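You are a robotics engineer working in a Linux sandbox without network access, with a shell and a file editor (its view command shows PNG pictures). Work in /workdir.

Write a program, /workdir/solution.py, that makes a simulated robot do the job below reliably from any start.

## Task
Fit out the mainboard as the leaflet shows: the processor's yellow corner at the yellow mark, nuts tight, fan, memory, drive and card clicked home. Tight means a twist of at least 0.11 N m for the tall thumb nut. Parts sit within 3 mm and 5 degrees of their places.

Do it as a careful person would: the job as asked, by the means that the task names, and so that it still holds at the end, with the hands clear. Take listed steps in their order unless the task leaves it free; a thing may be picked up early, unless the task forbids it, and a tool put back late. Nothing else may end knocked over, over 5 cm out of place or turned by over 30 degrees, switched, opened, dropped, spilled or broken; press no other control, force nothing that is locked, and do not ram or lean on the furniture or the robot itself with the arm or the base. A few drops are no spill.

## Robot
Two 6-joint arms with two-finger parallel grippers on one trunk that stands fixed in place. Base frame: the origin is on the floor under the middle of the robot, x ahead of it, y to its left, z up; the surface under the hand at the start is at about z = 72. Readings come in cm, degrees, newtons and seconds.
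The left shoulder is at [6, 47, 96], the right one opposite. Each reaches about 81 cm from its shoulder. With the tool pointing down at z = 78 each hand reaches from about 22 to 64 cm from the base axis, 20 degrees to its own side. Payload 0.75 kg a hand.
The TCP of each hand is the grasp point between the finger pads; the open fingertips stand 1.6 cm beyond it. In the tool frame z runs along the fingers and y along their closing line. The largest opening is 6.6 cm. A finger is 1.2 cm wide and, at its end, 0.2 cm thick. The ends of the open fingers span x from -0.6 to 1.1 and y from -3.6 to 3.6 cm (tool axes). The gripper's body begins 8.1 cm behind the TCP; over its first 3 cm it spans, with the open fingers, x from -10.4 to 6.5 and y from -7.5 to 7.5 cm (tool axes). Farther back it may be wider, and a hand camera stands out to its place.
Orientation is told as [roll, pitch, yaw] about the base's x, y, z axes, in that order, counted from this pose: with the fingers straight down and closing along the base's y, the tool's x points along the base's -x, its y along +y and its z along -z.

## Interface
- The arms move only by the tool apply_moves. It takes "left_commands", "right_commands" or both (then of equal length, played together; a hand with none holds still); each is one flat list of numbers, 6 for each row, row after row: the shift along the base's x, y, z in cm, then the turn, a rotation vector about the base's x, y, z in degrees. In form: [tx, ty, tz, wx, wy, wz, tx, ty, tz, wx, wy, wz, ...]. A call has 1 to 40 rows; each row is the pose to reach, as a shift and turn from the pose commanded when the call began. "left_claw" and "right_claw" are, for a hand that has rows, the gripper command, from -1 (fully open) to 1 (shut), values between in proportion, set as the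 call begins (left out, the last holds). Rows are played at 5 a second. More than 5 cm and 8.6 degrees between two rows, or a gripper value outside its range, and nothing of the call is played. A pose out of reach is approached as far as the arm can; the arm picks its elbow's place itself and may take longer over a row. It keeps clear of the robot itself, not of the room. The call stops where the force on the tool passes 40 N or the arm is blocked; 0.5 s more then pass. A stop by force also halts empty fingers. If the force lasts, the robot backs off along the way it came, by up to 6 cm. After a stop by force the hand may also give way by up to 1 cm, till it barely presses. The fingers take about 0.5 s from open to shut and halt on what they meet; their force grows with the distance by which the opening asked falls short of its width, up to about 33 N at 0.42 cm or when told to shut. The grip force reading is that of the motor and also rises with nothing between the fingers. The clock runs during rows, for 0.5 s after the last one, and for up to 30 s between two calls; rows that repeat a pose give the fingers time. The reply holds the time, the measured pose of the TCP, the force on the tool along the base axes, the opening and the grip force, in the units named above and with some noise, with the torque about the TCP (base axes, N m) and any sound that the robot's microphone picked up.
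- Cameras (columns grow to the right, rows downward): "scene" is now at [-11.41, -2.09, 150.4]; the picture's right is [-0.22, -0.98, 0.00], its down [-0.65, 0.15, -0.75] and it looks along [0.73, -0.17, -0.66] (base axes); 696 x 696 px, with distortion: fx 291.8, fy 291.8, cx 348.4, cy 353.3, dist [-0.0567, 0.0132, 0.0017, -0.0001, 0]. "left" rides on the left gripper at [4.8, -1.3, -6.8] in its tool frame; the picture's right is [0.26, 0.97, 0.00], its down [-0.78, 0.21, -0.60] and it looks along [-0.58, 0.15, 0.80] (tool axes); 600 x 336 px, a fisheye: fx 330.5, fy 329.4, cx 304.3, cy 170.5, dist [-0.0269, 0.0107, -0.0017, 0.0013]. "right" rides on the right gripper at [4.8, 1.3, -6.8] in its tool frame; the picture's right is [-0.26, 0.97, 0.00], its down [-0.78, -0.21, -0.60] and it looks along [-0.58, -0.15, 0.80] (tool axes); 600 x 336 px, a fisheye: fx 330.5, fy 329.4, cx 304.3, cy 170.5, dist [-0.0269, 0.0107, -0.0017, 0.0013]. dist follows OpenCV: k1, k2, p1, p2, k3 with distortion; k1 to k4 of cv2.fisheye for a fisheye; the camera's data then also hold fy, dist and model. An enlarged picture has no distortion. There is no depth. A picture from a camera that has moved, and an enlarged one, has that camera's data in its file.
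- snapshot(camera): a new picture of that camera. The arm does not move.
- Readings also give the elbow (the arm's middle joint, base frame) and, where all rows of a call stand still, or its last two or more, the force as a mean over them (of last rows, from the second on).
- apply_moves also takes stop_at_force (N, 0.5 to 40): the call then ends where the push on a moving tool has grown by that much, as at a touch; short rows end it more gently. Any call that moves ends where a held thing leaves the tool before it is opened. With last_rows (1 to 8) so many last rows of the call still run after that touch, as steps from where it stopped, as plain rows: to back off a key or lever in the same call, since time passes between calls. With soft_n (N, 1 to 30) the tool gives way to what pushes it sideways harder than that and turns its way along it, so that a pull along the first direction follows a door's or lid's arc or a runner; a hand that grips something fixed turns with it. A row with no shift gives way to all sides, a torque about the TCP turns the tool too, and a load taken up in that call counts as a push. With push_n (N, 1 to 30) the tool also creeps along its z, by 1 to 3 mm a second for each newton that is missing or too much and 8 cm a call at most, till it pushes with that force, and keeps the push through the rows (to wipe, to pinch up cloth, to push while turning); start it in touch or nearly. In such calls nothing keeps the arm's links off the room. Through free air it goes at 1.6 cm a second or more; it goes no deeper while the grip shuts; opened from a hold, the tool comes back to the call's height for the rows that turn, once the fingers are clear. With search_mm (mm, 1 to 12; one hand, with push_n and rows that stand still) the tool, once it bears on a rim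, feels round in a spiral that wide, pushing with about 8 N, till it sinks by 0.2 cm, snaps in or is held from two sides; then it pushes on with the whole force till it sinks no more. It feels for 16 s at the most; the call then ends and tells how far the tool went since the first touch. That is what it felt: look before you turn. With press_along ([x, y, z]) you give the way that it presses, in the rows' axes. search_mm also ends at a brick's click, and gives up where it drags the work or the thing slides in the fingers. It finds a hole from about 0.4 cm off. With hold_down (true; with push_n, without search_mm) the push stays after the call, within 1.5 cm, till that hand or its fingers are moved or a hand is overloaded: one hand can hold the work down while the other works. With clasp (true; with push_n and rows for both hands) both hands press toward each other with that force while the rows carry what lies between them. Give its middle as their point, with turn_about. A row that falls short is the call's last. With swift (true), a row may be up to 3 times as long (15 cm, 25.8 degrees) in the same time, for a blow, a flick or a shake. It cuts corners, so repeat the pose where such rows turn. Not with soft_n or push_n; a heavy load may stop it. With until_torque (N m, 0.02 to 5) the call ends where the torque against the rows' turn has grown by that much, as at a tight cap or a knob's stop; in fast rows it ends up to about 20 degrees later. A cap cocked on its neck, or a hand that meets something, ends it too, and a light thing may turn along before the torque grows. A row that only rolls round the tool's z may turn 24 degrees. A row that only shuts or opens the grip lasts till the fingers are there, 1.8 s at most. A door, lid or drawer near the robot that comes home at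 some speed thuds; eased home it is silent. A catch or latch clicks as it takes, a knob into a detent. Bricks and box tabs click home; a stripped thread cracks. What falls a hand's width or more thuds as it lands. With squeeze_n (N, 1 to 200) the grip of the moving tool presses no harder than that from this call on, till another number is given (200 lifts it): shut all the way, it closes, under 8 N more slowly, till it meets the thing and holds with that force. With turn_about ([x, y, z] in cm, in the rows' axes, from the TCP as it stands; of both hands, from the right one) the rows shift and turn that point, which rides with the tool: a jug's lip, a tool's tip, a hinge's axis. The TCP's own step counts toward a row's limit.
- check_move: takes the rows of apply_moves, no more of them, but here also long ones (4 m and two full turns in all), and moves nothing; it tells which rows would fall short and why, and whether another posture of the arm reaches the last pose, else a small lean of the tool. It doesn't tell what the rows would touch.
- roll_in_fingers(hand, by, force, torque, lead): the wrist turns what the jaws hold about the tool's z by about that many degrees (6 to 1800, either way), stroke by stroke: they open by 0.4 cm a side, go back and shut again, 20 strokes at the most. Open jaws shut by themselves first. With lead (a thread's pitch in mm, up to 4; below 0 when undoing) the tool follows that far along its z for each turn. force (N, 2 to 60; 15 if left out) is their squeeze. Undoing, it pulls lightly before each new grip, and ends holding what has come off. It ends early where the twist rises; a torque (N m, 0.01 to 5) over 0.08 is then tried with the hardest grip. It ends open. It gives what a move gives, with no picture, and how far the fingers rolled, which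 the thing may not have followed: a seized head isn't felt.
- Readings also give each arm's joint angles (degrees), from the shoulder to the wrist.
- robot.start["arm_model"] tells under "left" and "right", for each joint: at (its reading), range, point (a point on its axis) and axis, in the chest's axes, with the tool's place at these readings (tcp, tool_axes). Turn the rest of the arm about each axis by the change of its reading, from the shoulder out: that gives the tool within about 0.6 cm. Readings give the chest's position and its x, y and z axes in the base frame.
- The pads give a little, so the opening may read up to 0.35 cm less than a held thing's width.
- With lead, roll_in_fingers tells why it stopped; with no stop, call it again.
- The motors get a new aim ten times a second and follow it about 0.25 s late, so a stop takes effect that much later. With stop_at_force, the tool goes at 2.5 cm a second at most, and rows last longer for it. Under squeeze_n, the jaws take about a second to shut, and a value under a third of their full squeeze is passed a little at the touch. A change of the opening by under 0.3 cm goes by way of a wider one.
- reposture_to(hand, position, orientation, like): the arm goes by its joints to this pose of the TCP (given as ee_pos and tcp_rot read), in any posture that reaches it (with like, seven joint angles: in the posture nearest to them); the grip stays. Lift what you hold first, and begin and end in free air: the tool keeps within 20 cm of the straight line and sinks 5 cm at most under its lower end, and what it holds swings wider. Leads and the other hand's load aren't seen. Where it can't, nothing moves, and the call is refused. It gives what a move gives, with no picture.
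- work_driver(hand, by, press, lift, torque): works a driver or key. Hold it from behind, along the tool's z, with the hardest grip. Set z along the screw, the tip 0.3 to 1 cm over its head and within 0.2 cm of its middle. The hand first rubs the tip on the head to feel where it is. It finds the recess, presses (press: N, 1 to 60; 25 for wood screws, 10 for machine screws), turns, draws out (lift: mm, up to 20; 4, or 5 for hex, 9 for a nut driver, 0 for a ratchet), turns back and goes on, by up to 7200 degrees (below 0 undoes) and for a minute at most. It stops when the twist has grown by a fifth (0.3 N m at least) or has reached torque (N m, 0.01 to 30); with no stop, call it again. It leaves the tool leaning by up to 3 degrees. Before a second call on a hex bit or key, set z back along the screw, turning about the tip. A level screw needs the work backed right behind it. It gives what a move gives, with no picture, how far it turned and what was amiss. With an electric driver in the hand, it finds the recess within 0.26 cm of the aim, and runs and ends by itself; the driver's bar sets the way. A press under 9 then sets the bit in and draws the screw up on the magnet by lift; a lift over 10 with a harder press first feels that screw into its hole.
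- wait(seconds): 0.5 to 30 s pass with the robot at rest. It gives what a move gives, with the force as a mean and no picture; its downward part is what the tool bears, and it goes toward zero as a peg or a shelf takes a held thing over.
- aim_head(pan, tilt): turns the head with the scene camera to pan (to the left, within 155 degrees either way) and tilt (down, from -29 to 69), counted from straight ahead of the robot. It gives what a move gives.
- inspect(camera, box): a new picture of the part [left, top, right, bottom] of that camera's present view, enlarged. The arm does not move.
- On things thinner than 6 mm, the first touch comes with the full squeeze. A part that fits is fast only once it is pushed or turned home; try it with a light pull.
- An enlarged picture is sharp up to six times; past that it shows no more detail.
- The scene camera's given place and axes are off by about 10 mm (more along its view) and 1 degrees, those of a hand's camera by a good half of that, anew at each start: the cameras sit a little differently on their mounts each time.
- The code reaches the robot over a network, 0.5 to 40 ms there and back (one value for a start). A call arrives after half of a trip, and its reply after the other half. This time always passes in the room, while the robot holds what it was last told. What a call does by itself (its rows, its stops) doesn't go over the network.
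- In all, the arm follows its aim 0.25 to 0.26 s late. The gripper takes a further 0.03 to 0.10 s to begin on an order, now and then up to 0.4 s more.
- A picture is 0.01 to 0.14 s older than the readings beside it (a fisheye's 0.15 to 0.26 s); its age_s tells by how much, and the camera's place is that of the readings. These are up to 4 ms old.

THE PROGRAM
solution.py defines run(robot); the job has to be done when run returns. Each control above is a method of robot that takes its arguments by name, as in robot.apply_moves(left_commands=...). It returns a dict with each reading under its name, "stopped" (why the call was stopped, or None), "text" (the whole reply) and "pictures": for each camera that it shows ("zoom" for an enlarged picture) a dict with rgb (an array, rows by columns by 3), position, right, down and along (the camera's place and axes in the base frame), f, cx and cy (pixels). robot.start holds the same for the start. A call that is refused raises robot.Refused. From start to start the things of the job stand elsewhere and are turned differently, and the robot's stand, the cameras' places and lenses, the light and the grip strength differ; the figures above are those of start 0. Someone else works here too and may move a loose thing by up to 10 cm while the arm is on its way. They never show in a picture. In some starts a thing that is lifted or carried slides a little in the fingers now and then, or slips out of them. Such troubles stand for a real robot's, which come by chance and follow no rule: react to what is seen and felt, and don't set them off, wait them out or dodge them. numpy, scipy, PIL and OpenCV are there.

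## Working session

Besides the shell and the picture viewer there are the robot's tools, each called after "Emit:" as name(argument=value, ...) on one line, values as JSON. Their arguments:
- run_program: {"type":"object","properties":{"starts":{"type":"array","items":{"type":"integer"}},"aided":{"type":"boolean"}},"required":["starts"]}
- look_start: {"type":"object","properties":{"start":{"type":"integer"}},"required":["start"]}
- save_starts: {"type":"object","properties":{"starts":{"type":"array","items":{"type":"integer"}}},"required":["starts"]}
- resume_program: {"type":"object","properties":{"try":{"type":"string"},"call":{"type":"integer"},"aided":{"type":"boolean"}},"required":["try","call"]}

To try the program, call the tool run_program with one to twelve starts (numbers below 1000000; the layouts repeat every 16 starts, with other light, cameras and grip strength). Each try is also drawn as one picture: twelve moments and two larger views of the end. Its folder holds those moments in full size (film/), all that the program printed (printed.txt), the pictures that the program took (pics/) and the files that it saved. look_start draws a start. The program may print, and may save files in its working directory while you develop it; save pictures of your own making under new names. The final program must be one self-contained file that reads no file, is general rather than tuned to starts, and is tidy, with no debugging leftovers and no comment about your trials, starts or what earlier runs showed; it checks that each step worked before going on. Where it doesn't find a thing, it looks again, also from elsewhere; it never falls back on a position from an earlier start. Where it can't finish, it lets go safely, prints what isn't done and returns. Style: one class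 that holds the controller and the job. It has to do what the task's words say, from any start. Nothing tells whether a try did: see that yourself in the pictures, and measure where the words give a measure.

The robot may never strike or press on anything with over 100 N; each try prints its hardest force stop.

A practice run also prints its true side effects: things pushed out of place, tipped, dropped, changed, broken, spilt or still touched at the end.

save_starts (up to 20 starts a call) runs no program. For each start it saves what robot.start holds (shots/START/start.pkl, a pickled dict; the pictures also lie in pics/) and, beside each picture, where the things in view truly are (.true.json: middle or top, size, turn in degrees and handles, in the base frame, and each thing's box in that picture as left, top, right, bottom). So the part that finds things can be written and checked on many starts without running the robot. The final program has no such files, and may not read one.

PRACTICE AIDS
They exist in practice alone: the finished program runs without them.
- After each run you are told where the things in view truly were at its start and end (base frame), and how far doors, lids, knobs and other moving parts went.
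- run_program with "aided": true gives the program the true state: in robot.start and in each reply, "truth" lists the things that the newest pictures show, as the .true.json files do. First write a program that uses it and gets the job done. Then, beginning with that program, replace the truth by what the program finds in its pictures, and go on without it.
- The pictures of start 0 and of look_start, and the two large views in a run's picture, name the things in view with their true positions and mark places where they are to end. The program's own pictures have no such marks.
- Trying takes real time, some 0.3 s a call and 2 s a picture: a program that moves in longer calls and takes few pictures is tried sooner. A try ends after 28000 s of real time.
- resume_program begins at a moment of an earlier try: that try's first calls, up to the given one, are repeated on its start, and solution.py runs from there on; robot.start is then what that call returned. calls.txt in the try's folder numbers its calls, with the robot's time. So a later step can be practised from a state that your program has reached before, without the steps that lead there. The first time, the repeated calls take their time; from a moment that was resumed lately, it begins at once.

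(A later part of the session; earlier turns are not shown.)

```bash
cd /workdir; for s in 53 95 61 57; do echo "== $s"; grep -E "wall|MISHAP|screw |stance|nut is at|checkpoint (proc|heat|nut|fan|stick|drive|card)" runs/049_start$s/log.txt | cut -c1-260; done
```

```text
== 53
[0 0s] wall 11:53:43
[20 56s] checkpoint processor
[42 96s] checkpoint heatsink
[63 138s] checkpoint nut
[86 183s] stance 161 left [135  15 180] 6.0 [37. 60. 42.  4. 62. -9.]
[86 183s] stance 60 left [135  18 180] 6.8 [ 37.  57.  49.   5.  55. -10.]
[86 183s] stance 40 left [135  18 180] 7.6 [ 37.  57.  49.   5.  55. -10.]
[86 183s] stance 28 left [135  18 180] 8.9 [ 37.  57.  49.   5.  55. -10.]
[205 384s] screw 2729 2729 [-0.15 -0.08 -0.1  -0.08 -0.14 -0.15 -0.14 -0.18 -0.1  -0.1  -0.01 -0.04 -0.06 -0.05 -0.04 -0.08 -0.03 -0.03]
[205 384s] stance 20 left [135  18 180] 10.8 [ 37.  57.  49.   5.  55. -10.]
[254 454s] screw 3123 3123 [-0.15 -0.08 -0.1  -0.08 -0.14 -0.15 -0.14 -0.18 -0.1  -0.1  -0.01 -0.04 -0.06 -0.05 -0.04 -0.08 -0.03 -0.03 -0.06 -0.02 -0.04 -0.03  0.01  0.02  0.11  0.1   0.1   0.1   0.15  0.1   0.08  0.1 ]
[254 454s] checkpoint nut
[279 501s] stance 40 right [240  30 180] 16.5 [ 41.  63.  41.  10.  47. -24.]
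[279 501s] stance 28 right [240  33 180] 15.9 [ 41.  61.  47.  13.  41. -27.]
[388 674s] screw 1164 1164 []
[388 674s] stance 40 right [240  30 180] 15.1 [ 41.  63.  41.  10.  47. -24.]
[388 674s] stance 28 right [240  33 180] 14.5 [ 41.  61.  47.  13.  41. -27.]
[495 826s] screw 2350 2350 [-0.23 -0.3  -0.26 -0.24 -0.26 -0.3  -0.2  -0.25 -0.24]
[495 826s] stance 20 right [240  33 180] 16.1 [ 41.  61.  47.  13.  41. -27.]
[598 972s] screw 2879 2879 [-0.23 -0.3  -0.26 -0.24 -0.26 -0.3  -0.2  -0.25 -0.24 -0.22 -0.2  -0.22 -0.23 -0.28 -0.19 -0.17 -0.2  -0.18 -0.15 -0.14 -0.09 -0.12 -0.1  -0.13 -0.12 -0.17 -0.09 -0.15 -0.15 -0.18 -0.18 -0.19 -0.17
[598 972s] stance 20 right [240  33 180] 16.1 [ 41.  61.  47.  13.  41. -27.]
[694 1106s] screw 3406 3406 [-0.23 -0.3  -0.26 -0.24 -0.26 -0.3  -0.2  -0.25 -0.24 -0.22 -0.2  -0.22 -0.23 -0.28 -0.19 -0.17 -0.2  -0.18 -0.15 -0.14 -0.09 -0.12 -0.1  -0.13 -0.12 -0.17 -0.09 -0.15 -0.15 -0.18 -0.18 -0.19 -0.17
[696 1108s] nut is at [ 0.06  0.01 -0.06] 3405.7525826556475
[696 1108s] checkpoint nut
[719 1151s] stance 161 left [135   6 180] 2.6 [41. 55. 51.  2. 67. -4.]
[719 1151s] stance 60 left [135   9 180] 4.1 [41. 53. 57.  3. 61. -5.]
[719 1151s] stance 40 left [135   9 180] 5.2 [41. 53. 57.  3. 61. -5.]
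[719 1151s] stance 28 left [135   9 180] 6.8 [41. 53. 57.  3. 61. -5.]
[822 1326s] screw 2820 2820 [ 0.05  0.08  0.03  0.07  0.01  0.02  0.01  0.08  0.07  0.04 -0.02 -0.02 -0.01 -0.04  0.06  0.06  0.07  0.08  0.02]
[822 1326s] stance 20 left [135   9 180] 8.9 [41. 53. 56.  3. 61. -5.]
[866 1389s] screw 3246 3246 [ 0.05  0.08  0.03  0.07  0.01  0.02  0.01  0.08  0.07  0.04 -0.02 -0.02 -0.01 -0.04  0.06  0.06  0.07  0.08  0.02 -0.02  0.02  0.02  0.04  0.06  0.06  0.1   0.1   0.1   0.14  0.11  0.17  0.1 ]
[866 1389s] checkpoint nut
[886 1422s] stance 161 right [225  18 180] 7.5 [48. 59. 46. -4. 56.  4.]
[886 1422s] stance 60 right [225  18 180] 8.7 [48. 59. 46. -4. 56.  4.]
[886 1422s] stance 40 left [135  18 300] 9.3 [ 47.  60.  44.   1.  57. 121.]
[886 1422s] stance 28 right [225  21 180] 10.7 [48. 56. 52. -4. 50.  5.]
[991 1607s] screw 2700 2700 [ 0.04 -0.04 -0.06 -0.08 -0.01 -0.04  0.    0.02  0.02 -0.02 -0.01 -0.02  0.01 -0.07 -0.07 -0.12 -0.09 -0.08]
[991 1607s] stance 20 right [225  21 180] 11.2 [48. 56. 52. -4. 50.  5.]
[1050 1692s] screw 3179 3179 [ 0.04 -0.04 -0.06 -0.08 -0.01 -0.04  0.    0.02  0.02 -0.02 -0.01 -0.02  0.01 -0.07 -0.07 -0.12 -0.09 -0.08 -0.14 -0.17 -0.1  -0.15 -0.1  -0.11 -0.06  0.02 -0.    0.03  0.06  0.08  0.03  0.06  0.12
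[1050 1692s] checkpoint fan
[1070 1739s] checkpoint stick
[1093 1786s] checkpoint stick
[1114 1826s] checkpoint drive
[1142 1879s] checkpoint card
[1188 1957s] wall 12:55:18
== 95
[0 0s] wall 11:53:43
[20 56s] checkpoint processor
[32 82s] MISHAP stopped in row 13 (left hand): the held thing left the tool; the commanded pose is now the measured one
[65 206s] checkpoint heatsink
[87 254s] checkpoint nut
[113 306s] stance 161 left [135  15 180] 5.5 [45. 59. 44. -0. 61.  1.]
[113 306s] stance 60 left [135  18 180] 6.6 [45. 56. 50. -0. 55.  1.]
[113 306s] stance 40 left [135  18 180] 7.3 [45. 56. 50. -0. 55.  1.]
[113 306s] stance 28 left [135  18 180] 8.7 [45. 56. 50. -0. 55.  1.]
[216 482s] screw 2714 2714 [-0.16 -0.14 -0.11 -0.12 -0.04  0.04 -0.01  0.05  0.02  0.07  0.02 -0.01  0.05 -0.02 -0.01 -0.01 -0.   -0.03]
[216 482s] stance 20 left [135  18 180] 10.6 [45. 56. 51. -0. 54.  1.]
[293 592s] screw 3403 3403 [-0.16 -0.14 -0.11 -0.12 -0.04  0.04 -0.01  0.05  0.02  0.07  0.02 -0.01  0.05 -0.02 -0.01 -0.01 -0.   -0.03 -0.11 -0.11 -0.04 -0.08 -0.13 -0.13 -0.01 -0.01 -0.13  0.02 -0.05 -0.06 -0.02  0.06 -0.04
[295 594s] nut is at [-0.   -0.01 -0.06] 3402.543231242731
[295 594s] checkpoint nut
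[315 631s] stance 161 right [225  12 180] 5.0 [42. 55. 52.  3. 59. -3.]
[315 631s] stance 60 right [225  12 180] 6.4 [42. 55. 52.  3. 59. -3.]
[315 631s] stance 40 right [225  12 180] 7.4 [42. 55. 52.  3. 59. -3.]
[315 631s] stance 28 right [225  12 180] 8.9 [42. 55. 52.  3. 59. -3.]
[415 809s] screw 2745 2745 [-0.05 -0.07 -0.07 -0.04 -0.01 -0.01  0.02 -0.05 -0.08 -0.05 -0.03 -0.03 -0.06 -0.04 -0.02 -0.02 -0.    0.01]
[415 809s] stance 20 right [225  12 180] 9.5 [42. 55. 52.  3. 60. -3.]
[444 851s] screw 2998 2998 [-0.05 -0.07 -0.07 -0.04 -0.01 -0.01  0.02 -0.05 -0.08 -0.05 -0.03 -0.03 -0.06 -0.04 -0.02 -0.02 -0.    0.01  0.    0.02  0.    0.02  0.11  0.1   0.1   0.17]
[444 851s] checkpoint nut
[463 891s] MISHAP the nut doesn't go home
[482 918s] stance 161 left [135   9 180] 2.6 [50. 53. 55. -1. 62.  6.]
[482 918s] stance 60 left [135   9 180] 4.1 [50. 53. 55. -1. 62.  6.]
[482 918s] stance 40 left [135   9 180] 5.3 [50. 53. 55. -1. 62.  6.]
[482 918s] stance 28 left [135   9 180] 6.8 [50. 53. 55. -1. 62.  6.]
[535 1028s] MISHAP the fingers slid off the nut
[540 1039s] nut is at [ 0.04 -0.02  0.03] 2097.281477988316
[540 1039s] screw 2097 2097 []
[540 1039s] stance 20 left [135   9 180] 8.8 [50. 52. 57. -1. 62.  7.]
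[640 1185s] screw 2922 2922 [ 0.03 -0.07  0.09 -0.08 -0.1  -0.05  0.06  0.08  0.01 -0.09 -0.13 -0.08 -0.05 -0.04 -0.04  0.07  0.04  0.06  0.04  0.06  0.12  0.11  0.01  0.05]
[640 1185s] checkpoint nut
[681 1266s] stance 161 right [225   3 180] 3.4 [46. 52. 57.  2. 67.  1.]
[681 1266s] stance 60 right [225   3 180] 4.9 [46. 52. 57.  2. 67.  1.]
[681 1266s] stance 40 right [225   6 180] 6.2 [46. 49. 62.  2. 61.  1.]
[681 1266s] stance 28 right [225   6 180] 7.7 [46. 49. 62.  2. 61.  1.]
[760 1415s] screw 2460 2460 [0.05 0.06 0.04 0.11 0.11 0.13 0.11 0.12]
[760 1415s] checkpoint fan
[784 1470s] checkpoint stick
[805 1514s] checkpoint stick
[826 1558s] checkpoint drive
[850 1601s] checkpoint card
[871 1655s] MISHAP the card doesn't go home
[888 1683s] wall 12:49:29
== 61
[0 0s] wall 11:53:43
[20 55s] checkpoint processor
[44 95s] checkpoint heatsink
[64 146s] MISHAP the heatsink doesn't go home
[79 168s] checkpoint nut
[99 202s] stance 161 left [120  18 204] 6.3 [36. 59. 45.  8. 59. -5.]
[99 202s] stance 60 left [135  18 180] 7.0 [ 38.  58.  47.   3.  56. -10.]
[99 202s] stance 40 left [135  18 180] 7.7 [ 38.  58.  47.   3.  56. -10.]
[99 202s] stance 28 left [135  18 180] 9.0 [ 38.  58.  47.   3.  56. -10.]
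[216 398s] screw 2629 2629 [-0.15 -0.09 -0.09 -0.06 -0.13 -0.14 -0.05  0.06  0.06  0.03  0.02  0.01 -0.07 -0.04 -0.06 -0.   -0.06]
[216 398s] stance 20 left [135  18 180] 10.8 [ 38.  57.  49.   3.  55. -11.]
[262 464s] screw 3000 3000 [-0.15 -0.09 -0.09 -0.06 -0.13 -0.14 -0.05  0.06  0.06  0.03  0.02  0.01 -0.07 -0.04 -0.06 -0.   -0.06 -0.03  0.01  0.03  0.04  0.04  0.08  0.01  0.07  0.07  0.15  0.14  0.14  0.13]
[262 464s] checkpoint nut
[284 503s] stance 40 right [240  30 180] 20.4 [ 41.  65.  38.  10.  49. -23.]
[284 503s] stance 28 right [240  36 180] 16.7 [ 41.  60.  49.  17.  37. -29.]
[390 673s] screw 1085 1085 []
[390 673s] stance 40 right [240  30 180] 16.9 [ 41.  64.  39.  11.  48. -23.]
[390 673s] stance 28 right [240  36 180] 14.9 [ 40.  60.  50.  17.  37. -30.]
[500 830s] screw 2272 2272 [-0.28 -0.29 -0.24 -0.23 -0.22 -0.29]
[500 830s] stance 20 right [240  36   0] 16.5 [ 40.  60.  50.  17.  37. 150.]
[596 982s] screw 2779 2779 [-0.28 -0.29 -0.24 -0.23 -0.22 -0.29 -0.2  -0.23 -0.17 -0.3  -0.2  -0.25 -0.19 -0.15 -0.26 -0.19 -0.16 -0.2  -0.17 -0.23 -0.22 -0.26 -0.11 -0.18 -0.24 -0.13 -0.16 -0.1  -0.11 -0.14 -0.17 -0.14 -0.16
[596 982s] stance 20 right [240  36 180] 17.0 [ 40.  60.  48.  17.  39. -29.]
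[701 1137s] screw 3258 3258 [-0.28 -0.29 -0.24 -0.23 -0.22 -0.29 -0.2  -0.23 -0.17 -0.3  -0.2  -0.25 -0.19 -0.15 -0.26 -0.19 -0.16 -0.2  -0.17 -0.23 -0.22 -0.26 -0.11 -0.18 -0.24 -0.13 -0.16 -0.1  -0.11 -0.14 -0.17 -0.14 -0.16
[701 1137s] stance 20 right [240  36 180] 16.7 [ 40.  60.  50.  17.  37. -30.]
[738 1189s] screw 3409 3409 [-0.28 -0.29 -0.24 -0.23 -0.22 -0.29 -0.2  -0.23 -0.17 -0.3  -0.2  -0.25 -0.19 -0.15 -0.26 -0.19 -0.16 -0.2  -0.17 -0.23 -0.22 -0.26 -0.11 -0.18 -0.24 -0.13 -0.16 -0.1  -0.11 -0.14 -0.17 -0.14 -0.16
[740 1192s] nut is at [-0.02  0.01 -0.02] 3408.887639401921
[740 1192s] checkpoint nut
[766 1243s] stance 161 left [135   6 180] 2.6 [42. 55. 50.  1. 67. -6.]
[766 1243s] stance 60 left [135   9 180] 4.1 [42. 53. 56.  1. 62. -6.]
[766 1243s] stance 40 left [135   9 180] 5.2 [42. 53. 56.  1. 62. -6.]
[766 1243s] stance 28 left [135   9 180] 6.8 [42. 53. 56.  1. 62. -6.]
[836 1377s] screw 2418 2418 [0.03 0.06 0.08 0.12 0.09 0.07 0.1 ]
[836 1377s] checkpoint nut
[859 1415s] stance 161 right [225  18 180] 7.7 [47. 59. 45. -3. 57.  5.]
[859 1415s] stance 60 right [225  18 180] 9.0 [47. 59. 45. -3. 57.  5.]
[859 1415s] stance 40 right [225  21 180] 9.6 [48. 57. 51. -3. 51.  5.]
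[859 1415s] stance 28 right [225  21 180] 10.8 [48. 56. 51. -3. 51.  5.]
[916 1534s] MISHAP the fingers slid off the nut
[921 1545s] nut is at [-0.09 -0.18 -0.02] 2087.215924796517
[921 1545s] screw 2087 2087 []
[921 1545s] stance 20 right [225  21 180] 11.3 [48. 57. 51. -3. 51.  5.]
[1025 1694s] screw 2888 2888 [-0.02 -0.01 -0.07 -0.09 -0.04 -0.02 -0.02  0.07 -0.   -0.13 -0.14 -0.07 -0.02  0.02  0.   -0.07  0.02  0.03  0.03  0.02  0.01  0.03  0.01 -0.03 -0.04 -0.13 -0.05]
[1025 1694s] stance 20 right [225  21 180] 11.2 [48. 56. 51. -4. 52.  6.]
[1078 1770s] screw 3274 3274 [-0.02 -0.01 -0.07 -0.09 -0.04 -0.02 -0.02  0.07 -0.   -0.13 -0.14 -0.07 -0.02  0.02  0.   -0.07  0.02  0.03  0.03  0.02  0.01  0.03  0.01 -0.03 -0.04 -0.13 -0.05 -0.03 -0.03  0.02  0.02  0.05  0.04
[1078 1770s] checkpoint fan
[1125 1865s] checkpoint stick
[1148 1913s] checkpoint stick
[1167 1950s] checkpoint drive
[1193 2001s] checkpoint card
[1223 2066s] wall 12:58:51
== 57
[0 0s] wall 11:53:43
[20 62s] checkpoint processor
[41 102s] checkpoint heatsink
[73 175s] MISHAP stopped in row 8 (right hand): the held thing left the tool; the commanded pose is now the measured one
[101 236s] checkpoint nut
[123 283s] MISHAP the nut doesn't go home
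[138 304s] stance 161 right [225   3 180] 1.8 [44. 50. 60.  2. 66.  1.]
[138 304s] stance 60 right [225   3 180] 3.3 [44. 50. 60.  2. 66.  1.]
[138 304s] stance 40 right [225   3 180] 4.6 [44. 50. 60.  2. 66.  1.]
[138 304s] stance 28 right [225   3 180] 6.2 [44. 50. 60.  2. 66.  1.]
[202 426s] screw 2466 2466 [-0.05 -0.1  -0.08 -0.04  0.12  0.04  0.01  0.01]
[202 426s] checkpoint nut
[224 465s] MISHAP the nut doesn't go home
[239 486s] stance 161 right [ 0  0 48] 1.3 [38. 42. 77.  2. 61. -8.]
[239 486s] stance 60 right [0 0 0] 2.9 [38. 42. 77.  2. 61. 40.]
[239 486s] stance 40 right [0 0 0] 4.1 [38. 42. 77.  2. 61. 40.]
[239 486s] stance 28 right [ 0  0 24] 5.7 [38. 42. 77.  2. 61. 16.]
[309 615s] screw 2516 2516 [ 0.   -0.01  0.02  0.01  0.11  0.12  0.15  0.13  0.18]
[309 615s] checkpoint nut
[318 635s] MISHAP stopped in row 9 (left hand): the held thing left the tool; the commanded pose is now the measured one
[350 719s] stance 161 right [ 0  0 60] 2.8 [49. 43. 74.  1. 62. -9.]
[350 719s] stance 60 right [  0   0 156] 4.4 [  49.   43.   74.    1.   62. -105.]
[350 719s] stance 40 right [  0   0 312] 5.7 [49. 43. 74.  1. 62. 99.]
[350 719s] stance 28 right [225   3 180] 7.3 [49. 41. 78.  1. 57.  6.]
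[409 838s] screw 2399 2399 [0.08 0.06 0.14 0.04 0.1  0.08]
[409 838s] checkpoint nut
[466 962s] stance 161 right [ 0  0 48] 1.2 [42. 34. 92.  2. 54. -3.]
[466 962s] stance 60 right [ 0  0 12] 2.7 [42. 34. 92.  2. 54. 33.]
[466 962s] stance 40 right [ 0  0 12] 4.0 [42. 34. 92.  2. 54. 33.]
[466 962s] stance 28 right [ 0  0 24] 5.6 [42. 34. 92.  2. 54. 21.]
[521 1070s] screw 2329 2329 [0.18 0.14 0.1  0.12]
[521 1070s] checkpoint fan
[560 1154s] checkpoint stick
[584 1210s] checkpoint stick
[630 1295s] checkpoint drive
[648 1327s] checkpoint card
[686 1419s] wall 12:40:07
```

```bash
cd /workdir; grep -E "stroke|stance 161|stance 20" runs/049_start95/log.txt | cut -c1-200 | sed -n 1,135p
```

```text
[113 306s] stance 161 left [135  15 180] 5.5 [45. 59. 44. -0. 61.  1.]
[121 319s] stroke 38 31 twist -0.061 astray [-0.02  0.03 -0.03] [ 0.03 -0.05 -0.03] [-0.01 -0.02  0.  ] tilt 0 1.48 33.1 
[124 324s] stroke 38 62 twist -0.056 astray [0.01 0.01 0.07] [-0.02  0.02 -0.16] [-0.02 -0.03  0.  ] tilt 0 1.45 32.5 
[127 328s] stroke 38 93 twist -0.023 astray [0.02 0.14 0.01] [ 0.02 -0.04 -0.02] [-0.03 -0.04  0.  ] tilt 0 1.46 32.8 
[130 332s] stroke 38 124 twist -0.036 astray [-0.03  0.06  0.07] [ 0.01 -0.01 -0.14] [-0.02 -0.04  0.  ] tilt 0 1.48 33.1 
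[133 336s] stroke 38 155 twist -0.031 astray [ 0.    0.04 -0.01] [ 0.04 -0.02 -0.02] [-0.03 -0.05  0.  ] tilt 0 1.45 33.1 
[139 347s] stroke 322 478 twist -0.024 astray [-0.11  0.27 -0.28] [ 0.12 -0.06 -0.12] [-0.   -0.02  0.  ] tilt 5 1.58 12.1 
[142 357s] stroke 322 802 twist 0.045 astray [-0.01  0.01  0.12] [-0.01 -0.02  0.05] [-0.02 -0.02  0.  ] tilt 6 1.59 11.7 
[145 365s] stroke 322 1125 twist 0.048 astray [ 0.2  -0.02  0.01] [-0.08  0.03  0.04] [-0.03 -0.03  0.  ] tilt 6 1.59 9.2 
[148 374s] stroke 322 1448 twist 0.062 astray [ 0.03  0.08 -0.1 ] [-0.02  0.03  0.17] [-0.03 -0.03  0.  ] tilt 6 1.58 10.4 
[151 383s] stroke 322 1770 twist 0.023 astray [ 0.17  0.09 -0.23] [-0.07  0.02  0.23] [-0.03 -0.02  0.  ] tilt 6 1.55 10.7 
[156 394s] stroke 322 2093 twist 0.013 astray [ 0.09  0.15 -0.34] [ 0.01  0.01 -0.03] [-0.03 -0.02  0.  ] tilt 6 1.59 10.5 
[159 400s] stroke 87 2177 twist -0.003 astray [ 0.18 -0.01  0.07] [-0.04  0.08 -0.02] [-0.02 -0.03  0.  ] tilt 9 1.61 11.6 
[163 406s] stroke 38 2208 twist -0.069 astray [-0.09 -0.    0.06] [-0.02 -0.03 -0.09] [-0.03 -0.02  0.  ] tilt 0 1.47 33.2 
[166 410s] stroke 38 2238 twist -0.054 astray [-0.08  0.12 -0.31] [ 0.05 -0.13  0.3 ] [-0.04 -0.03  0.  ] tilt 0 1.44 33.5 
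[169 414s] stroke 38 2269 twist -0.025 astray [ 0.09 -0.03  0.09] [-0.09  0.08 -0.1 ] [-0.03 -0.02  0.  ] tilt 0 1.46 33.1 
[172 418s] stroke 38 2299 twist -0.038 astray [ 0.03  0.14 -0.03] [ 0.02 -0.07  0.01] [-0.04 -0.02  0.  ] tilt 0 1.45 32.7 
[175 423s] stroke 38 2329 twist 0.047 astray [-0.08  0.09 -0.11] [ 0.03 -0.09  0.11] [-0.03 -0.03  0.  ] tilt 0 1.45 32.9 
[178 427s] stroke 38 2359 twist 0.127 astray [0.06 0.08 0.08] [-0.05  0.09 -0.14] [-0.03 -0.03  0.  ] tilt 0 1.49 33.1 
[181 431s] stroke 38 2388 twist 0.074 astray [0.12 0.01 0.26] [-0.12  0.17 -0.24] [-0.03 -0.03  0.  ] tilt 0 1.45 33.4 
[184 435s] stroke 38 2418 twist 0.136 astray [ 0.1  -0.06  0.18] [-0.08  0.12 -0.18] [-0.03 -0.03  0.  ] tilt 0 1.48 32.7 
[187 440s] stroke 38 2447 twist 0.105 astray [ 0.11 -0.07  0.3 ] [-0.12  0.17 -0.29] [-0.02 -0.02  0.  ] tilt 0 1.47 32.8 
[190 444s] stroke 38 2477 twist 0.161 astray [-0.14  0.09 -0.06] [-0.02 -0.02  0.05] [-0.02 -0.02  0.  ] tilt 0 1.47 32.8 
[193 448s] stroke 38 2507 twist 0.109 astray [-0.05  0.01 -0.01] [ 0.   -0.    0.03] [-0.03 -0.02  0.  ] tilt 0 1.46 32.9 
[196 453s] stroke 38 2537 twist 0.073 astray [ 0.06 -0.02  0.23] [-0.08  0.1  -0.19] [-0.02 -0.01  0.  ] tilt 0 1.48 33.1 
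[199 457s] stroke 38 2566 twist 0.137 astray [ 0.    0.09 -0.08] [ 0.04 -0.07  0.04] [-0.02 -0.02  0.  ] tilt 0 1.46 33.0 
[202 461s] stroke 38 2595 twist 0.065 astray [0.05 0.04 0.09] [-0.03  0.04 -0.06] [-0.02 -0.02  0.  ] tilt 0 1.43 33.3 
[205 465s] stroke 38 2625 twist 0.078 astray [-0.01  0.08 -0.01] [-0.01 -0.    0.02] [-0.02 -0.03  0.  ] tilt 0 1.47 33.5 
[208 470s] stroke 38 2655 twist 0.08 astray [0.02 0.07 0.01] [-0.01  0.   -0.02] [-0.02 -0.03  0.  ] tilt 0 1.47 33.0 
[211 474s] stroke 38 2685 twist 0.083 astray [ 0.07 -0.08  0.14] [-0.03  0.06 -0.19] [-0.01 -0.01  0.  ] tilt 0 1.49 32.9 
[214 479s] stroke 38 2714 twist 0.057 astray [-0.06  0.06 -0.11] [ 0.   -0.04  0.13] [-0.01 -0.    0.  ] tilt 0 1.47 32.5 
[216 482s] stance 20 left [135  18 180] 10.6 [45. 56. 51. -0. 54.  1.]
[222 491s] stroke 38 2743 twist -0.01 astray [ 0.17 -0.01  0.13] [-0.05  0.05 -0.12] [-0.03 -0.05  0.  ] tilt 0 1.48 33.4 
[225 495s] stroke 38 2772 twist -0.009 astray [-0.02  0.07 -0.05] [-0.02 -0.01 -0.02] [-0.04 -0.05  0.  ] tilt 0 1.47 32.7 
[228 500s] stroke 38 2800 twist 0.056 astray [0.08 0.07 0.11] [-0.04  0.05 -0.17] [-0.04 -0.06  0.  ] tilt 0 1.45 33.2 
[231 504s] stroke 38 2829 twist 0.019 astray [0.06 0.14 0.  ] [ 0.04 -0.04 -0.02] [-0.05 -0.07  0.  ] tilt 0 1.46 32.6 
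[234 508s] stroke 38 2857 twist -0.036 astray [0.09 0.03 0.16] [-0.1   0.14 -0.24] [-0.04 -0.07  0.  ] tilt 0 1.45 32.9 
[237 512s] stroke 38 2885 twist -0.034 astray [ 0.05 -0.01  0.19] [-0.1   0.14 -0.25] [-0.04 -0.06  0.  ] tilt 0 1.48 33.1 
[240 516s] stroke 38 2914 twist -0.007 astray [-0.02  0.08 -0.03] [ 0.02 -0.03  0.01] [-0.04 -0.06  0.  ] tilt 0 1.48 32.8 
[243 521s] stroke 38 2942 twist -0.012 astray [-0.    0.1  -0.07] [ 0.01 -0.04  0.03] [-0.04 -0.06  0.  ] tilt 0 1.46 32.7 
[246 525s] stroke 38 2971 twist -0.129 astray [-0.08  0.01 -0.06] [ 0.06 -0.1   0.04] [-0.03 -0.05  0.  ] tilt 0 1.46 32.9 
[249 529s] stroke 38 2999 twist 0.02 astray [-0.09  0.19 -0.19] [ 0.06 -0.14  0.18] [-0.03 -0.06  0.  ] tilt 0 1.45 33.1 
[252 533s] stroke 38 3028 twist -0.047 astray [-0.08  0.11 -0.19] [ 0.05 -0.1   0.21] [-0.04 -0.06  0.  ] tilt 0 1.42 32.9 
[255 538s] stroke 38 3057 twist -0.057 astray [ 0.06 -0.01  0.15] [-0.01  0.05 -0.15] [-0.04 -0.06  0.  ] tilt 0 1.45 33.1 
[258 542s] stroke 38 3086 twist -0.024 astray [-0.02  0.08  0.08] [-0.02  0.04 -0.15] [-0.04 -0.06  0.  ] tilt 0 1.47 33.0 
[261 546s] stroke 38 3115 twist 0.056 astray [ 0.03 -0.05  0.22] [-0.1   0.15 -0.19] [-0.03 -0.05  0.  ] tilt 0 1.46 33.5 
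[264 550s] stroke 38 3143 twist -0.035 astray [-0.11  0.12 -0.14] [ 0.03 -0.05  0.19] [-0.03 -0.05  0.  ] tilt 0 1.46 33.2 
[267 554s] stroke 38 3172 twist -0.087 astray [-0.04 -0.02  0.16] [-0.05  0.05 -0.18] [-0.03 -0.05  0.  ] tilt 0 1.49 32.5 
[270 558s] stroke 38 3200 twist -0.075 astray [-0.01 -0.01  0.18] [-0.07  0.13 -0.2 ] [-0.04 -0.05  0.  ] tilt 0 1.46 32.6 
[273 563s] stroke 38 3229 twist 0.01 astray [-0.02  0.01  0.08] [-0.04  0.07 -0.11] [-0.03 -0.04  0.  ] tilt 0 1.5 33.3 
[276 567s] stroke 38 3258 twist -0.065 astray [-0.12  0.03 -0.07] [ 0.04 -0.09  0.05] [-0.02 -0.03  0.  ] tilt 0 1.48 33.0 
[279 571s] stroke 38 3287 twist -0.035 astray [-0.08  0.05  0.05] [-0.05  0.05 -0.06] [-0.03 -0.04  0.  ] tilt 0 1.49 33.4 
[282 576s] stroke 38 3316 twist -0.08 astray [-0.01  0.04  0.03] [-0.06  0.08 -0.02] [-0.03 -0.03  0.  ] tilt 0 1.48 33.3 
[285 580s] stroke 38 3345 twist -0.049 astray [-0.02  0.    0.21] [-0.05  0.07 -0.17] [-0.02 -0.03  0.  ] tilt 0 1.45 32.9 
[288 584s] stroke 38 3374 twist -0.134 astray [-0.02  0.02  0.02] [ 0.01 -0.03  0.03] [-0.02 -0.03  0.  ] tilt 0 1.46 33.2 
[291 588s] stroke 38 3403 twist -0.054 astray [-0.04  0.09 -0.08] [ 0.04 -0.04  0.1 ] [-0.03 -0.04  0.  ] tilt 0 1.44 32.6 
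[315 631s] stance 161 right [225  12 180] 5.0 [42. 55. 52.  3. 59. -3.]
[324 654s] stroke 38 32 twist 0.0 astray [0.02 0.11 0.18] [-0.04 -0.06 -0.26] [-0.  0.  0.] tilt 0 1.47 32.6 
[327 658s] stroke 38 64 twist -0.066 astray [0.   0.17 0.02] [-0.08 -0.04 -0.06] [ 0.01 -0.01  0.  ] tilt 0 1.48 32.6 
[330 662s] stroke 38 96 twist -0.035 astray [-0.08  0.09  0.03] [-0.02 -0.   -0.11] [ 0.01 -0.01  0.  ] tilt 0 1.45 33.1 
[333 666s] stroke 38 128 twist -0.018 astray [-0.03  0.08  0.09] [ 0.03  0.   -0.12] [-0.  0.  0.] tilt 0 1.45 33.7 
[336 671s] stroke 38 160 twist -0.022 astray [-0.02  0.02 -0.03] [ 0.01  0.01 -0.03] [ 0.01 -0.01  0.  ] tilt 0 1.48 33.2 
[340 680s] stroke 322 482 twist 0.01 astray [-0.11  0.11 -0.3 ] [0.01 0.04 0.34] [ 0. -0.  0.] tilt 4 1.54 9.8 
[343 688s] stroke 322 804 twist -0.025 astray [ 0.06  0.2  -0.2 ] [ 0.01 -0.05  0.21] [ 0. -0.  0.] tilt 4 1.54 9.9 
[346 697s] stroke 322 1127 twist 0.028 astray [ 0.08  0.15 -0.07] [-0.03 -0.02  0.3 ] [ 0.02 -0.01  0.  ] tilt 4 1.52 9.5 
[349 706s] stroke 322 1449 twist -0.005 astray [ 0.09  0.21 -0.15] [-0.01 -0.01  0.23] [ 0.01 -0.02  0.  ] tilt 4 1.53 10.0 
[352 714s] stroke 322 1772 twist 0.029 astray [0.04 0.33 0.03] [-0.03 -0.07  0.05] [ 0.01 -0.02  0.  ] tilt 4 1.54 10.3 
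[355 723s] stroke 322 2094 twist 0.056 astray [-0.13  0.14 -0.09] [-0.01 -0.07 -0.03] [ 0.01 -0.02  0.  ] tilt 4 1.52 10.0 
[358 729s] stroke 86 2178 twist -0.006 astray [-0.04  0.12 -0.02] [-0.18 -0.01 -0.01] [ 0.01 -0.01  0.  ] tilt 8 1.6 11.1 
[362 734s] stroke 38 2209 twist 0.024 astray [-0.14 -0.01 -0.1 ] [0.11 0.03 0.04] [-0. -0.  0.] tilt 0 1.44 33.3 
[365 738s] stroke 38 2241 twist 0.005 astray [-0.14  0.05 -0.09] [ 0.04 -0.01  0.06] [ 0.02 -0.02  0.  ] tilt 0 1.45 33.3 
[368 743s] stroke 38 2272 twist 0.01 astray [-0.07  0.02  0.07] [-0.   -0.01 -0.07] [ 0.02 -0.03  0.  ] tilt 0 1.47 32.9 
[371 747s] stroke 38 2304 twist 0.034 astray [0.03 0.1  0.13] [-0.16 -0.1  -0.17] [ 0.01 -0.02  0.  ] tilt 0 1.47 32.9 
[374 751s] stroke 38 2336 twist 0.064 astray [-0.03  0.   -0.03] [-0.01 -0.01  0.01] [ 0.01 -0.01  0.  ] tilt 0 1.47 32.5 
[377 755s] stroke 38 2367 twist 0.063 astray [-0.05  0.08 -0.02] [-0.02 -0.02  0.01] [ 0.02 -0.02  0.  ] tilt 0 1.48 32.9 
[380 760s] stroke 38 2399 twist 0.099 astray [-0.02  0.11  0.06] [-0.05 -0.04 -0.08] [ 0.02 -0.02  0.  ] tilt 0 1.45 32.6 
[383 764s] stroke 38 2430 twist 0.021 astray [0.05 0.05 0.1 ] [-0.03 -0.03 -0.12] [ 0.02 -0.02  0.  ] tilt 0 1.47 33.2 
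[386 768s] stroke 38 2462 twist -0.004 astray [-0.12  0.01 -0.07] [0.07 0.04 0.07] [ 0.04 -0.03  0.  ] tilt 0 1.48 32.7 
[389 772s] stroke 38 2493 twist 0.024 astray [-0.16 -0.01 -0.08] [ 0.09  0.01 -0.02] [ 0.02 -0.02  0.  ] tilt 0 1.48 33.5 
[392 776s] stroke 38 2525 twist 0.045 astray [-0.1   0.11  0.01] [ 0.05  0.01 -0.02] [ 0.03 -0.03  0.  ] tilt 0 1.47 32.3 
[395 781s] stroke 38 2556 twist 0.048 astray [-0.15 -0.01 -0.12] [0.09 0.05 0.05] [ 0.04 -0.04  0.  ] tilt 0 1.47 33.1 
[398 785s] stroke 38 2588 twist 0.013 astray [-0.12  0.02 -0.03] [ 0.07  0.02 -0.03] [ 0.03 -0.03  0.  ] tilt 0 1.5 32.3 
[401 789s] stroke 38 2619 twist 0.039 astray [-0.18  0.03 -0.11] [0.1  0.02 0.04] [ 0.02 -0.02  0.  ] tilt 0 1.49 33.2 
[404 793s] stroke 38 2651 twist 0.059 astray [-0.17 -0.02 -0.22] [0.11 0.06 0.16] [ 0.04 -0.03  0.  ] tilt 0 1.48 33.6 
[407 798s] stroke 38 2682 twist 0.057 astray [-0.05  0.    0.02] [ 0.08  0.04 -0.08] [ 0.04 -0.03  0.  ] tilt 0 1.49 32.7 
[410 802s] stroke 38 2714 twist 0.072 astray [-0.12  0.08 -0.04] [ 0.08  0.01 -0.04] [ 0.03 -0.03  0.  ] tilt 0 1.48 32.9 
[413 806s] stroke 38 2745 twist 0.085 astray [-0.09  0.04  0.06] [ 0.11  0.04 -0.11] [ 0.03 -0.03  0.  ] tilt 0 1.48 33.0 
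[415 809s] stance 20 right [225  12 180] 9.5 [42. 55. 52.  3. 60. -3.]
[421 818s] stroke 38 2777 twist 0.077 astray [-0.16 -0.14 -0.22] [0.16 0.04 0.18] [ 0.03 -0.02  0.  ] tilt 0 1.5 32.8 
[424 822s] stroke 38 2808 twist 0.093 astray [-0.14 -0.05 -0.18] [0.18 0.04 0.14] [ 0.02 -0.02  0.  ] tilt 0 1.48 33.8 
[427 827s] stroke 38 2840 twist 0.077 astray [-0.05  0.02  0.02] [-0.05 -0.05 -0.13] [ 0.03 -0.04  0.  ] tilt 0 1.47 33.1 
[430 831s] stroke 38 2872 twist 0.092 astray [-0.   -0.08  0.01] [ 0.03 -0.01 -0.01] [ 0.03 -0.03  0.  ] tilt 0 1.47 32.8 
[433 835s] stroke 38 2903 twist 0.114 astray [-0.07 -0.05  0.04] [ 0.01 -0.01 -0.12] [ 0.03 -0.04  0.  ] tilt 0 1.45 32.3 
[436 839s] stroke 38 2935 twist 0.1 astray [ 0.02 -0.02  0.17] [-0.   -0.03 -0.1 ] [ 0.01 -0.02  0.  ] tilt 0 1.47 33.6 
[439 844s] stroke 38 2967 twist 0.098 astray [-0.09  0.   -0.02] [ 0.01 -0.04 -0.05] [ 0.02 -0.03  0.  ] tilt 0 1.49 32.8 
[442 848s] stroke 38 2998 twist 0.171 astray [-0.04  0.04  0.01] [0.12 0.02 0.02] [ 0.02 -0.04  0.  ] tilt 0 1.5 32.9 
[482 918s] stance 161 left [135   9 180] 2.6 [50. 53. 55. -1. 62.  6.]
[488 932s] stroke 38 34 twist 0.007 astray [ 0.14 -0.11  0.16] [-0.06  0.09 -0.17] [-0.02 -0.05  0.  ] tilt 0 1.46 33.4 
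[491 937s] stroke 38 67 twist -0.007 astray [ 0.04 -0.    0.22] [-0.01  0.   -0.28] [-0.04 -0.06  0.  ] tilt 0 1.46 32.9 
[494 941s] stroke 38 100 twist -0.022 astray [-0.    0.07 -0.01] [ 0.03 -0.06 -0.01] [-0.04 -0.06  0.  ] tilt 0 1.45 33.0 
[503 955s] stroke 38 133 twist -0.067 astray [ 0.13 -0.07  0.33] [-0.06  0.12 -0.15] [-0.03 -0.06  0.  ] tilt 0 1.45 33.1 
[506 959s] stroke 38 166 twist -0.011 astray [0.01 0.07 0.07] [ 0.02 -0.05 -0.1 ] [-0.03 -0.06  0.  ] tilt 0 1.44 33.2 
[512 970s] stroke 322 488 twist 0.001 astray [-0.02  0.08 -0.35] [-0.03 -0.02  0.13] [-0.03 -0.04  0.  ] tilt 3 1.56 10.3 
[521 989s] stroke 322 810 twist -0.002 astray [ 0.13 -0.27  0.19] [-0.04 -0.03  0.13] [-0.03 -0.04  0.  ] tilt 2 1.52 9.9 
[524 998s] stroke 322 1132 twist 0.032 astray [ 0.17 -0.25  0.12] [-0.02 -0.02  0.16] [-0.04 -0.05  0.  ] tilt 2 1.51 9.5 
[527 1007s] stroke 322 1454 twist 0.064 astray [ 0.11 -0.23 -0.05] [-0.04 -0.02  0.23] [-0.03 -0.05  0.  ] tilt 2 1.54 8.9 
[530 1016s] stroke 322 1776 twist 0.04 astray [ 0.05 -0.19 -0.2 ] [ 0.02 -0.04  0.35] [-0.03 -0.05  0.  ] tilt 2 1.54 10.4 
[535 1028s] stroke 322 2097 twist 0.15 astray [ 0.09 -0.15  0.15] [ 1.01 -0.04  0.33] [-0.03 -0.05  0.  ] tilt 2 0.14 3.0 
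[540 1039s] stance 20 left [135   9 180] 8.8 [50. 52. 57. -1. 62.  7.]
[551 1058s] stroke 38 2130 twist 0.086 astray [ 0.12 -0.05  0.31] [-0.07  0.11 -0.32] [-0.02 -0.03  0.  ] tilt 0 1.46 33.1 
[557 1066s] stroke 38 2162 twist 0.119 astray [0.21 0.04 0.29] [-0.03  0.05  0.09] [-0.02 -0.03  0.  ] tilt 0 1.48 33.1 
[560 1071s] stroke 38 2194 twist 0.094 astray [0.21 0.13 0.24] [-0.12  0.12 -0.25] [-0.02 -0.02  0.  ] tilt 0 1.48 32.7 
[563 1075s] stroke 38 2227 twist -0.002 astray [0.18 0.04 0.18] [-0.03  0.08 -0.17] [-0.03 -0.03  0.  ] tilt 0 1.49 33.5 
[569 1084s] stroke 38 2259 twist 0.151 astray [0.21 0.06 0.36] [ 0.   -0.02  0.01] [-0.02 -0.03  0.  ] tilt 0 1.48 33.0 
[572 1088s] stroke 38 2291 twist -0.012 astray [0.17 0.04 0.14] [-0.09  0.13 -0.09] [-0.03 -0.03  0.  ] tilt 0 1.48 32.6 
[575 1093s] stroke 38 2323 twist -0.035 astray [0.13 0.07 0.24] [-0.08  0.16 -0.28] [-0.03 -0.04  0.  ] tilt 0 1.46 32.4 
[578 1097s] stroke 38 2355 twist 0.012 astray [0.11 0.04 0.21] [-0.07  0.17 -0.23] [-0.03 -0.04  0.  ] tilt 0 1.52 33.0 
[581 1101s] stroke 38 2387 twist 0.122 astray [0.15 0.03 0.23] [-0.11  0.22 -0.26] [-0.02 -0.04  0.  ] tilt 0 1.49 32.9 
[587 1110s] stroke 38 2419 twist 0.145 astray [ 0.24 -0.03  0.31] [-0.12  0.16 -0.18] [-0.01 -0.03  0.  ] tilt 0 1.47 32.9 
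[590 1114s] stroke 38 2450 twist 0.079 astray [ 0.18 -0.01  0.2 ] [-0.07  0.12 -0.17] [-0.02 -0.04  0.  ] tilt 0 1.44 32.9 
[593 1118s] stroke 38 2483 twist -0.026 astray [0.21 0.02 0.12] [-0.08  0.11 -0.14] [-0.02 -0.03  0.  ] tilt 0 1.45 32.7 
[596 1122s] stroke 38 2515 twist -0.068 astray [ 0.13 -0.02  0.12] [-0.09  0.18 -0.2 ] [-0.02 -0.03  0.  ] tilt 0 1.46 33.0 
[599 1127s] stroke 38 2547 twist -0.018 astray [0.23 0.03 0.2 ] [-0.09  0.18 -0.21] [-0.03 -0.04  0.  ] tilt 0 1.47 33.0 
[602 1131s] stroke 38 2578 twist 0.017 astray [0.16 0.11 0.13] [-0.06  0.11 -0.15] [-0.02 -0.03  0.  ] tilt 0 1.5 33.1 
[605 1135s] stroke 38 2610 twist 0.028 astray [0.19 0.08 0.16] [-0.11  0.17 -0.17] [-0.03 -0.05  0.  ] tilt 0 1.51 32.6 
[611 1144s] stroke 38 2642 twist 0.023 astray [0.27 0.1  0.22] [ 0.01 -0.02  0.02] [-0.02 -0.03  0.  ] tilt 0 1.44 33.2 
[614 1148s] stroke 38 2673 twist 0.133 astray [0.25 0.08 0.14] [-0.21  0.32 -0.19] [-0.02 -0.03  0.  ] tilt 0 1.45 33.2 
[617 1152s] stroke 38 2704 twist 0.1 astray [0.16 0.2  0.02] [-0.04  0.08 -0.01] [-0.03 -0.04  0.  ] tilt 0 1.46 33.0 
[620 1156s] stroke 38 2735 twist 0.124 astray [0.19 0.04 0.14] [-0.05  0.09 -0.14] [-0.02 -0.03  0.  ] tilt 0 1.49 33.4 
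[623 1160s] stroke 38 2766 twist 0.102 astray [ 0.12  0.12 -0.04] [-0.07  0.09  0.01] [-0.02 -0.04  0.  ] tilt 0 1.47 33.3 
[626 1165s] stroke 38 2797 twist 0.121 astray [0.22 0.09 0.12] [-0.1   0.14 -0.08] [-0.03 -0.04  0.  ] tilt -1 1.47 33.3 
[629 1169s] stroke 38 2828 twist 0.183 astray [0.17 0.13 0.16] [-0.11  0.17 -0.13] [-0.03 -0.03  0.  ] tilt -1 1.46 32.8 
[632 1174s] stroke 38 2859 twist 0.171 astray [0.14 0.04 0.2 ] [-0.16  0.26 -0.22] [-0.03 -0.04  0.  ] tilt 0 1.46 32.1 
[635 1178s] stroke 38 2891 twist 0.071 astray [0.22 0.01 0.21] [-0.1   0.19 -0.14] [-0.03 -0.04  0.  ] tilt 0 1.46 33.2 
[638 1182s] stroke 38 2922 twist 0.049 astray [0.11 0.02 0.15] [-0.08  0.1  -0.12] [-0.02 -0.03  0.  ] tilt 0 1.47 33.3 
```

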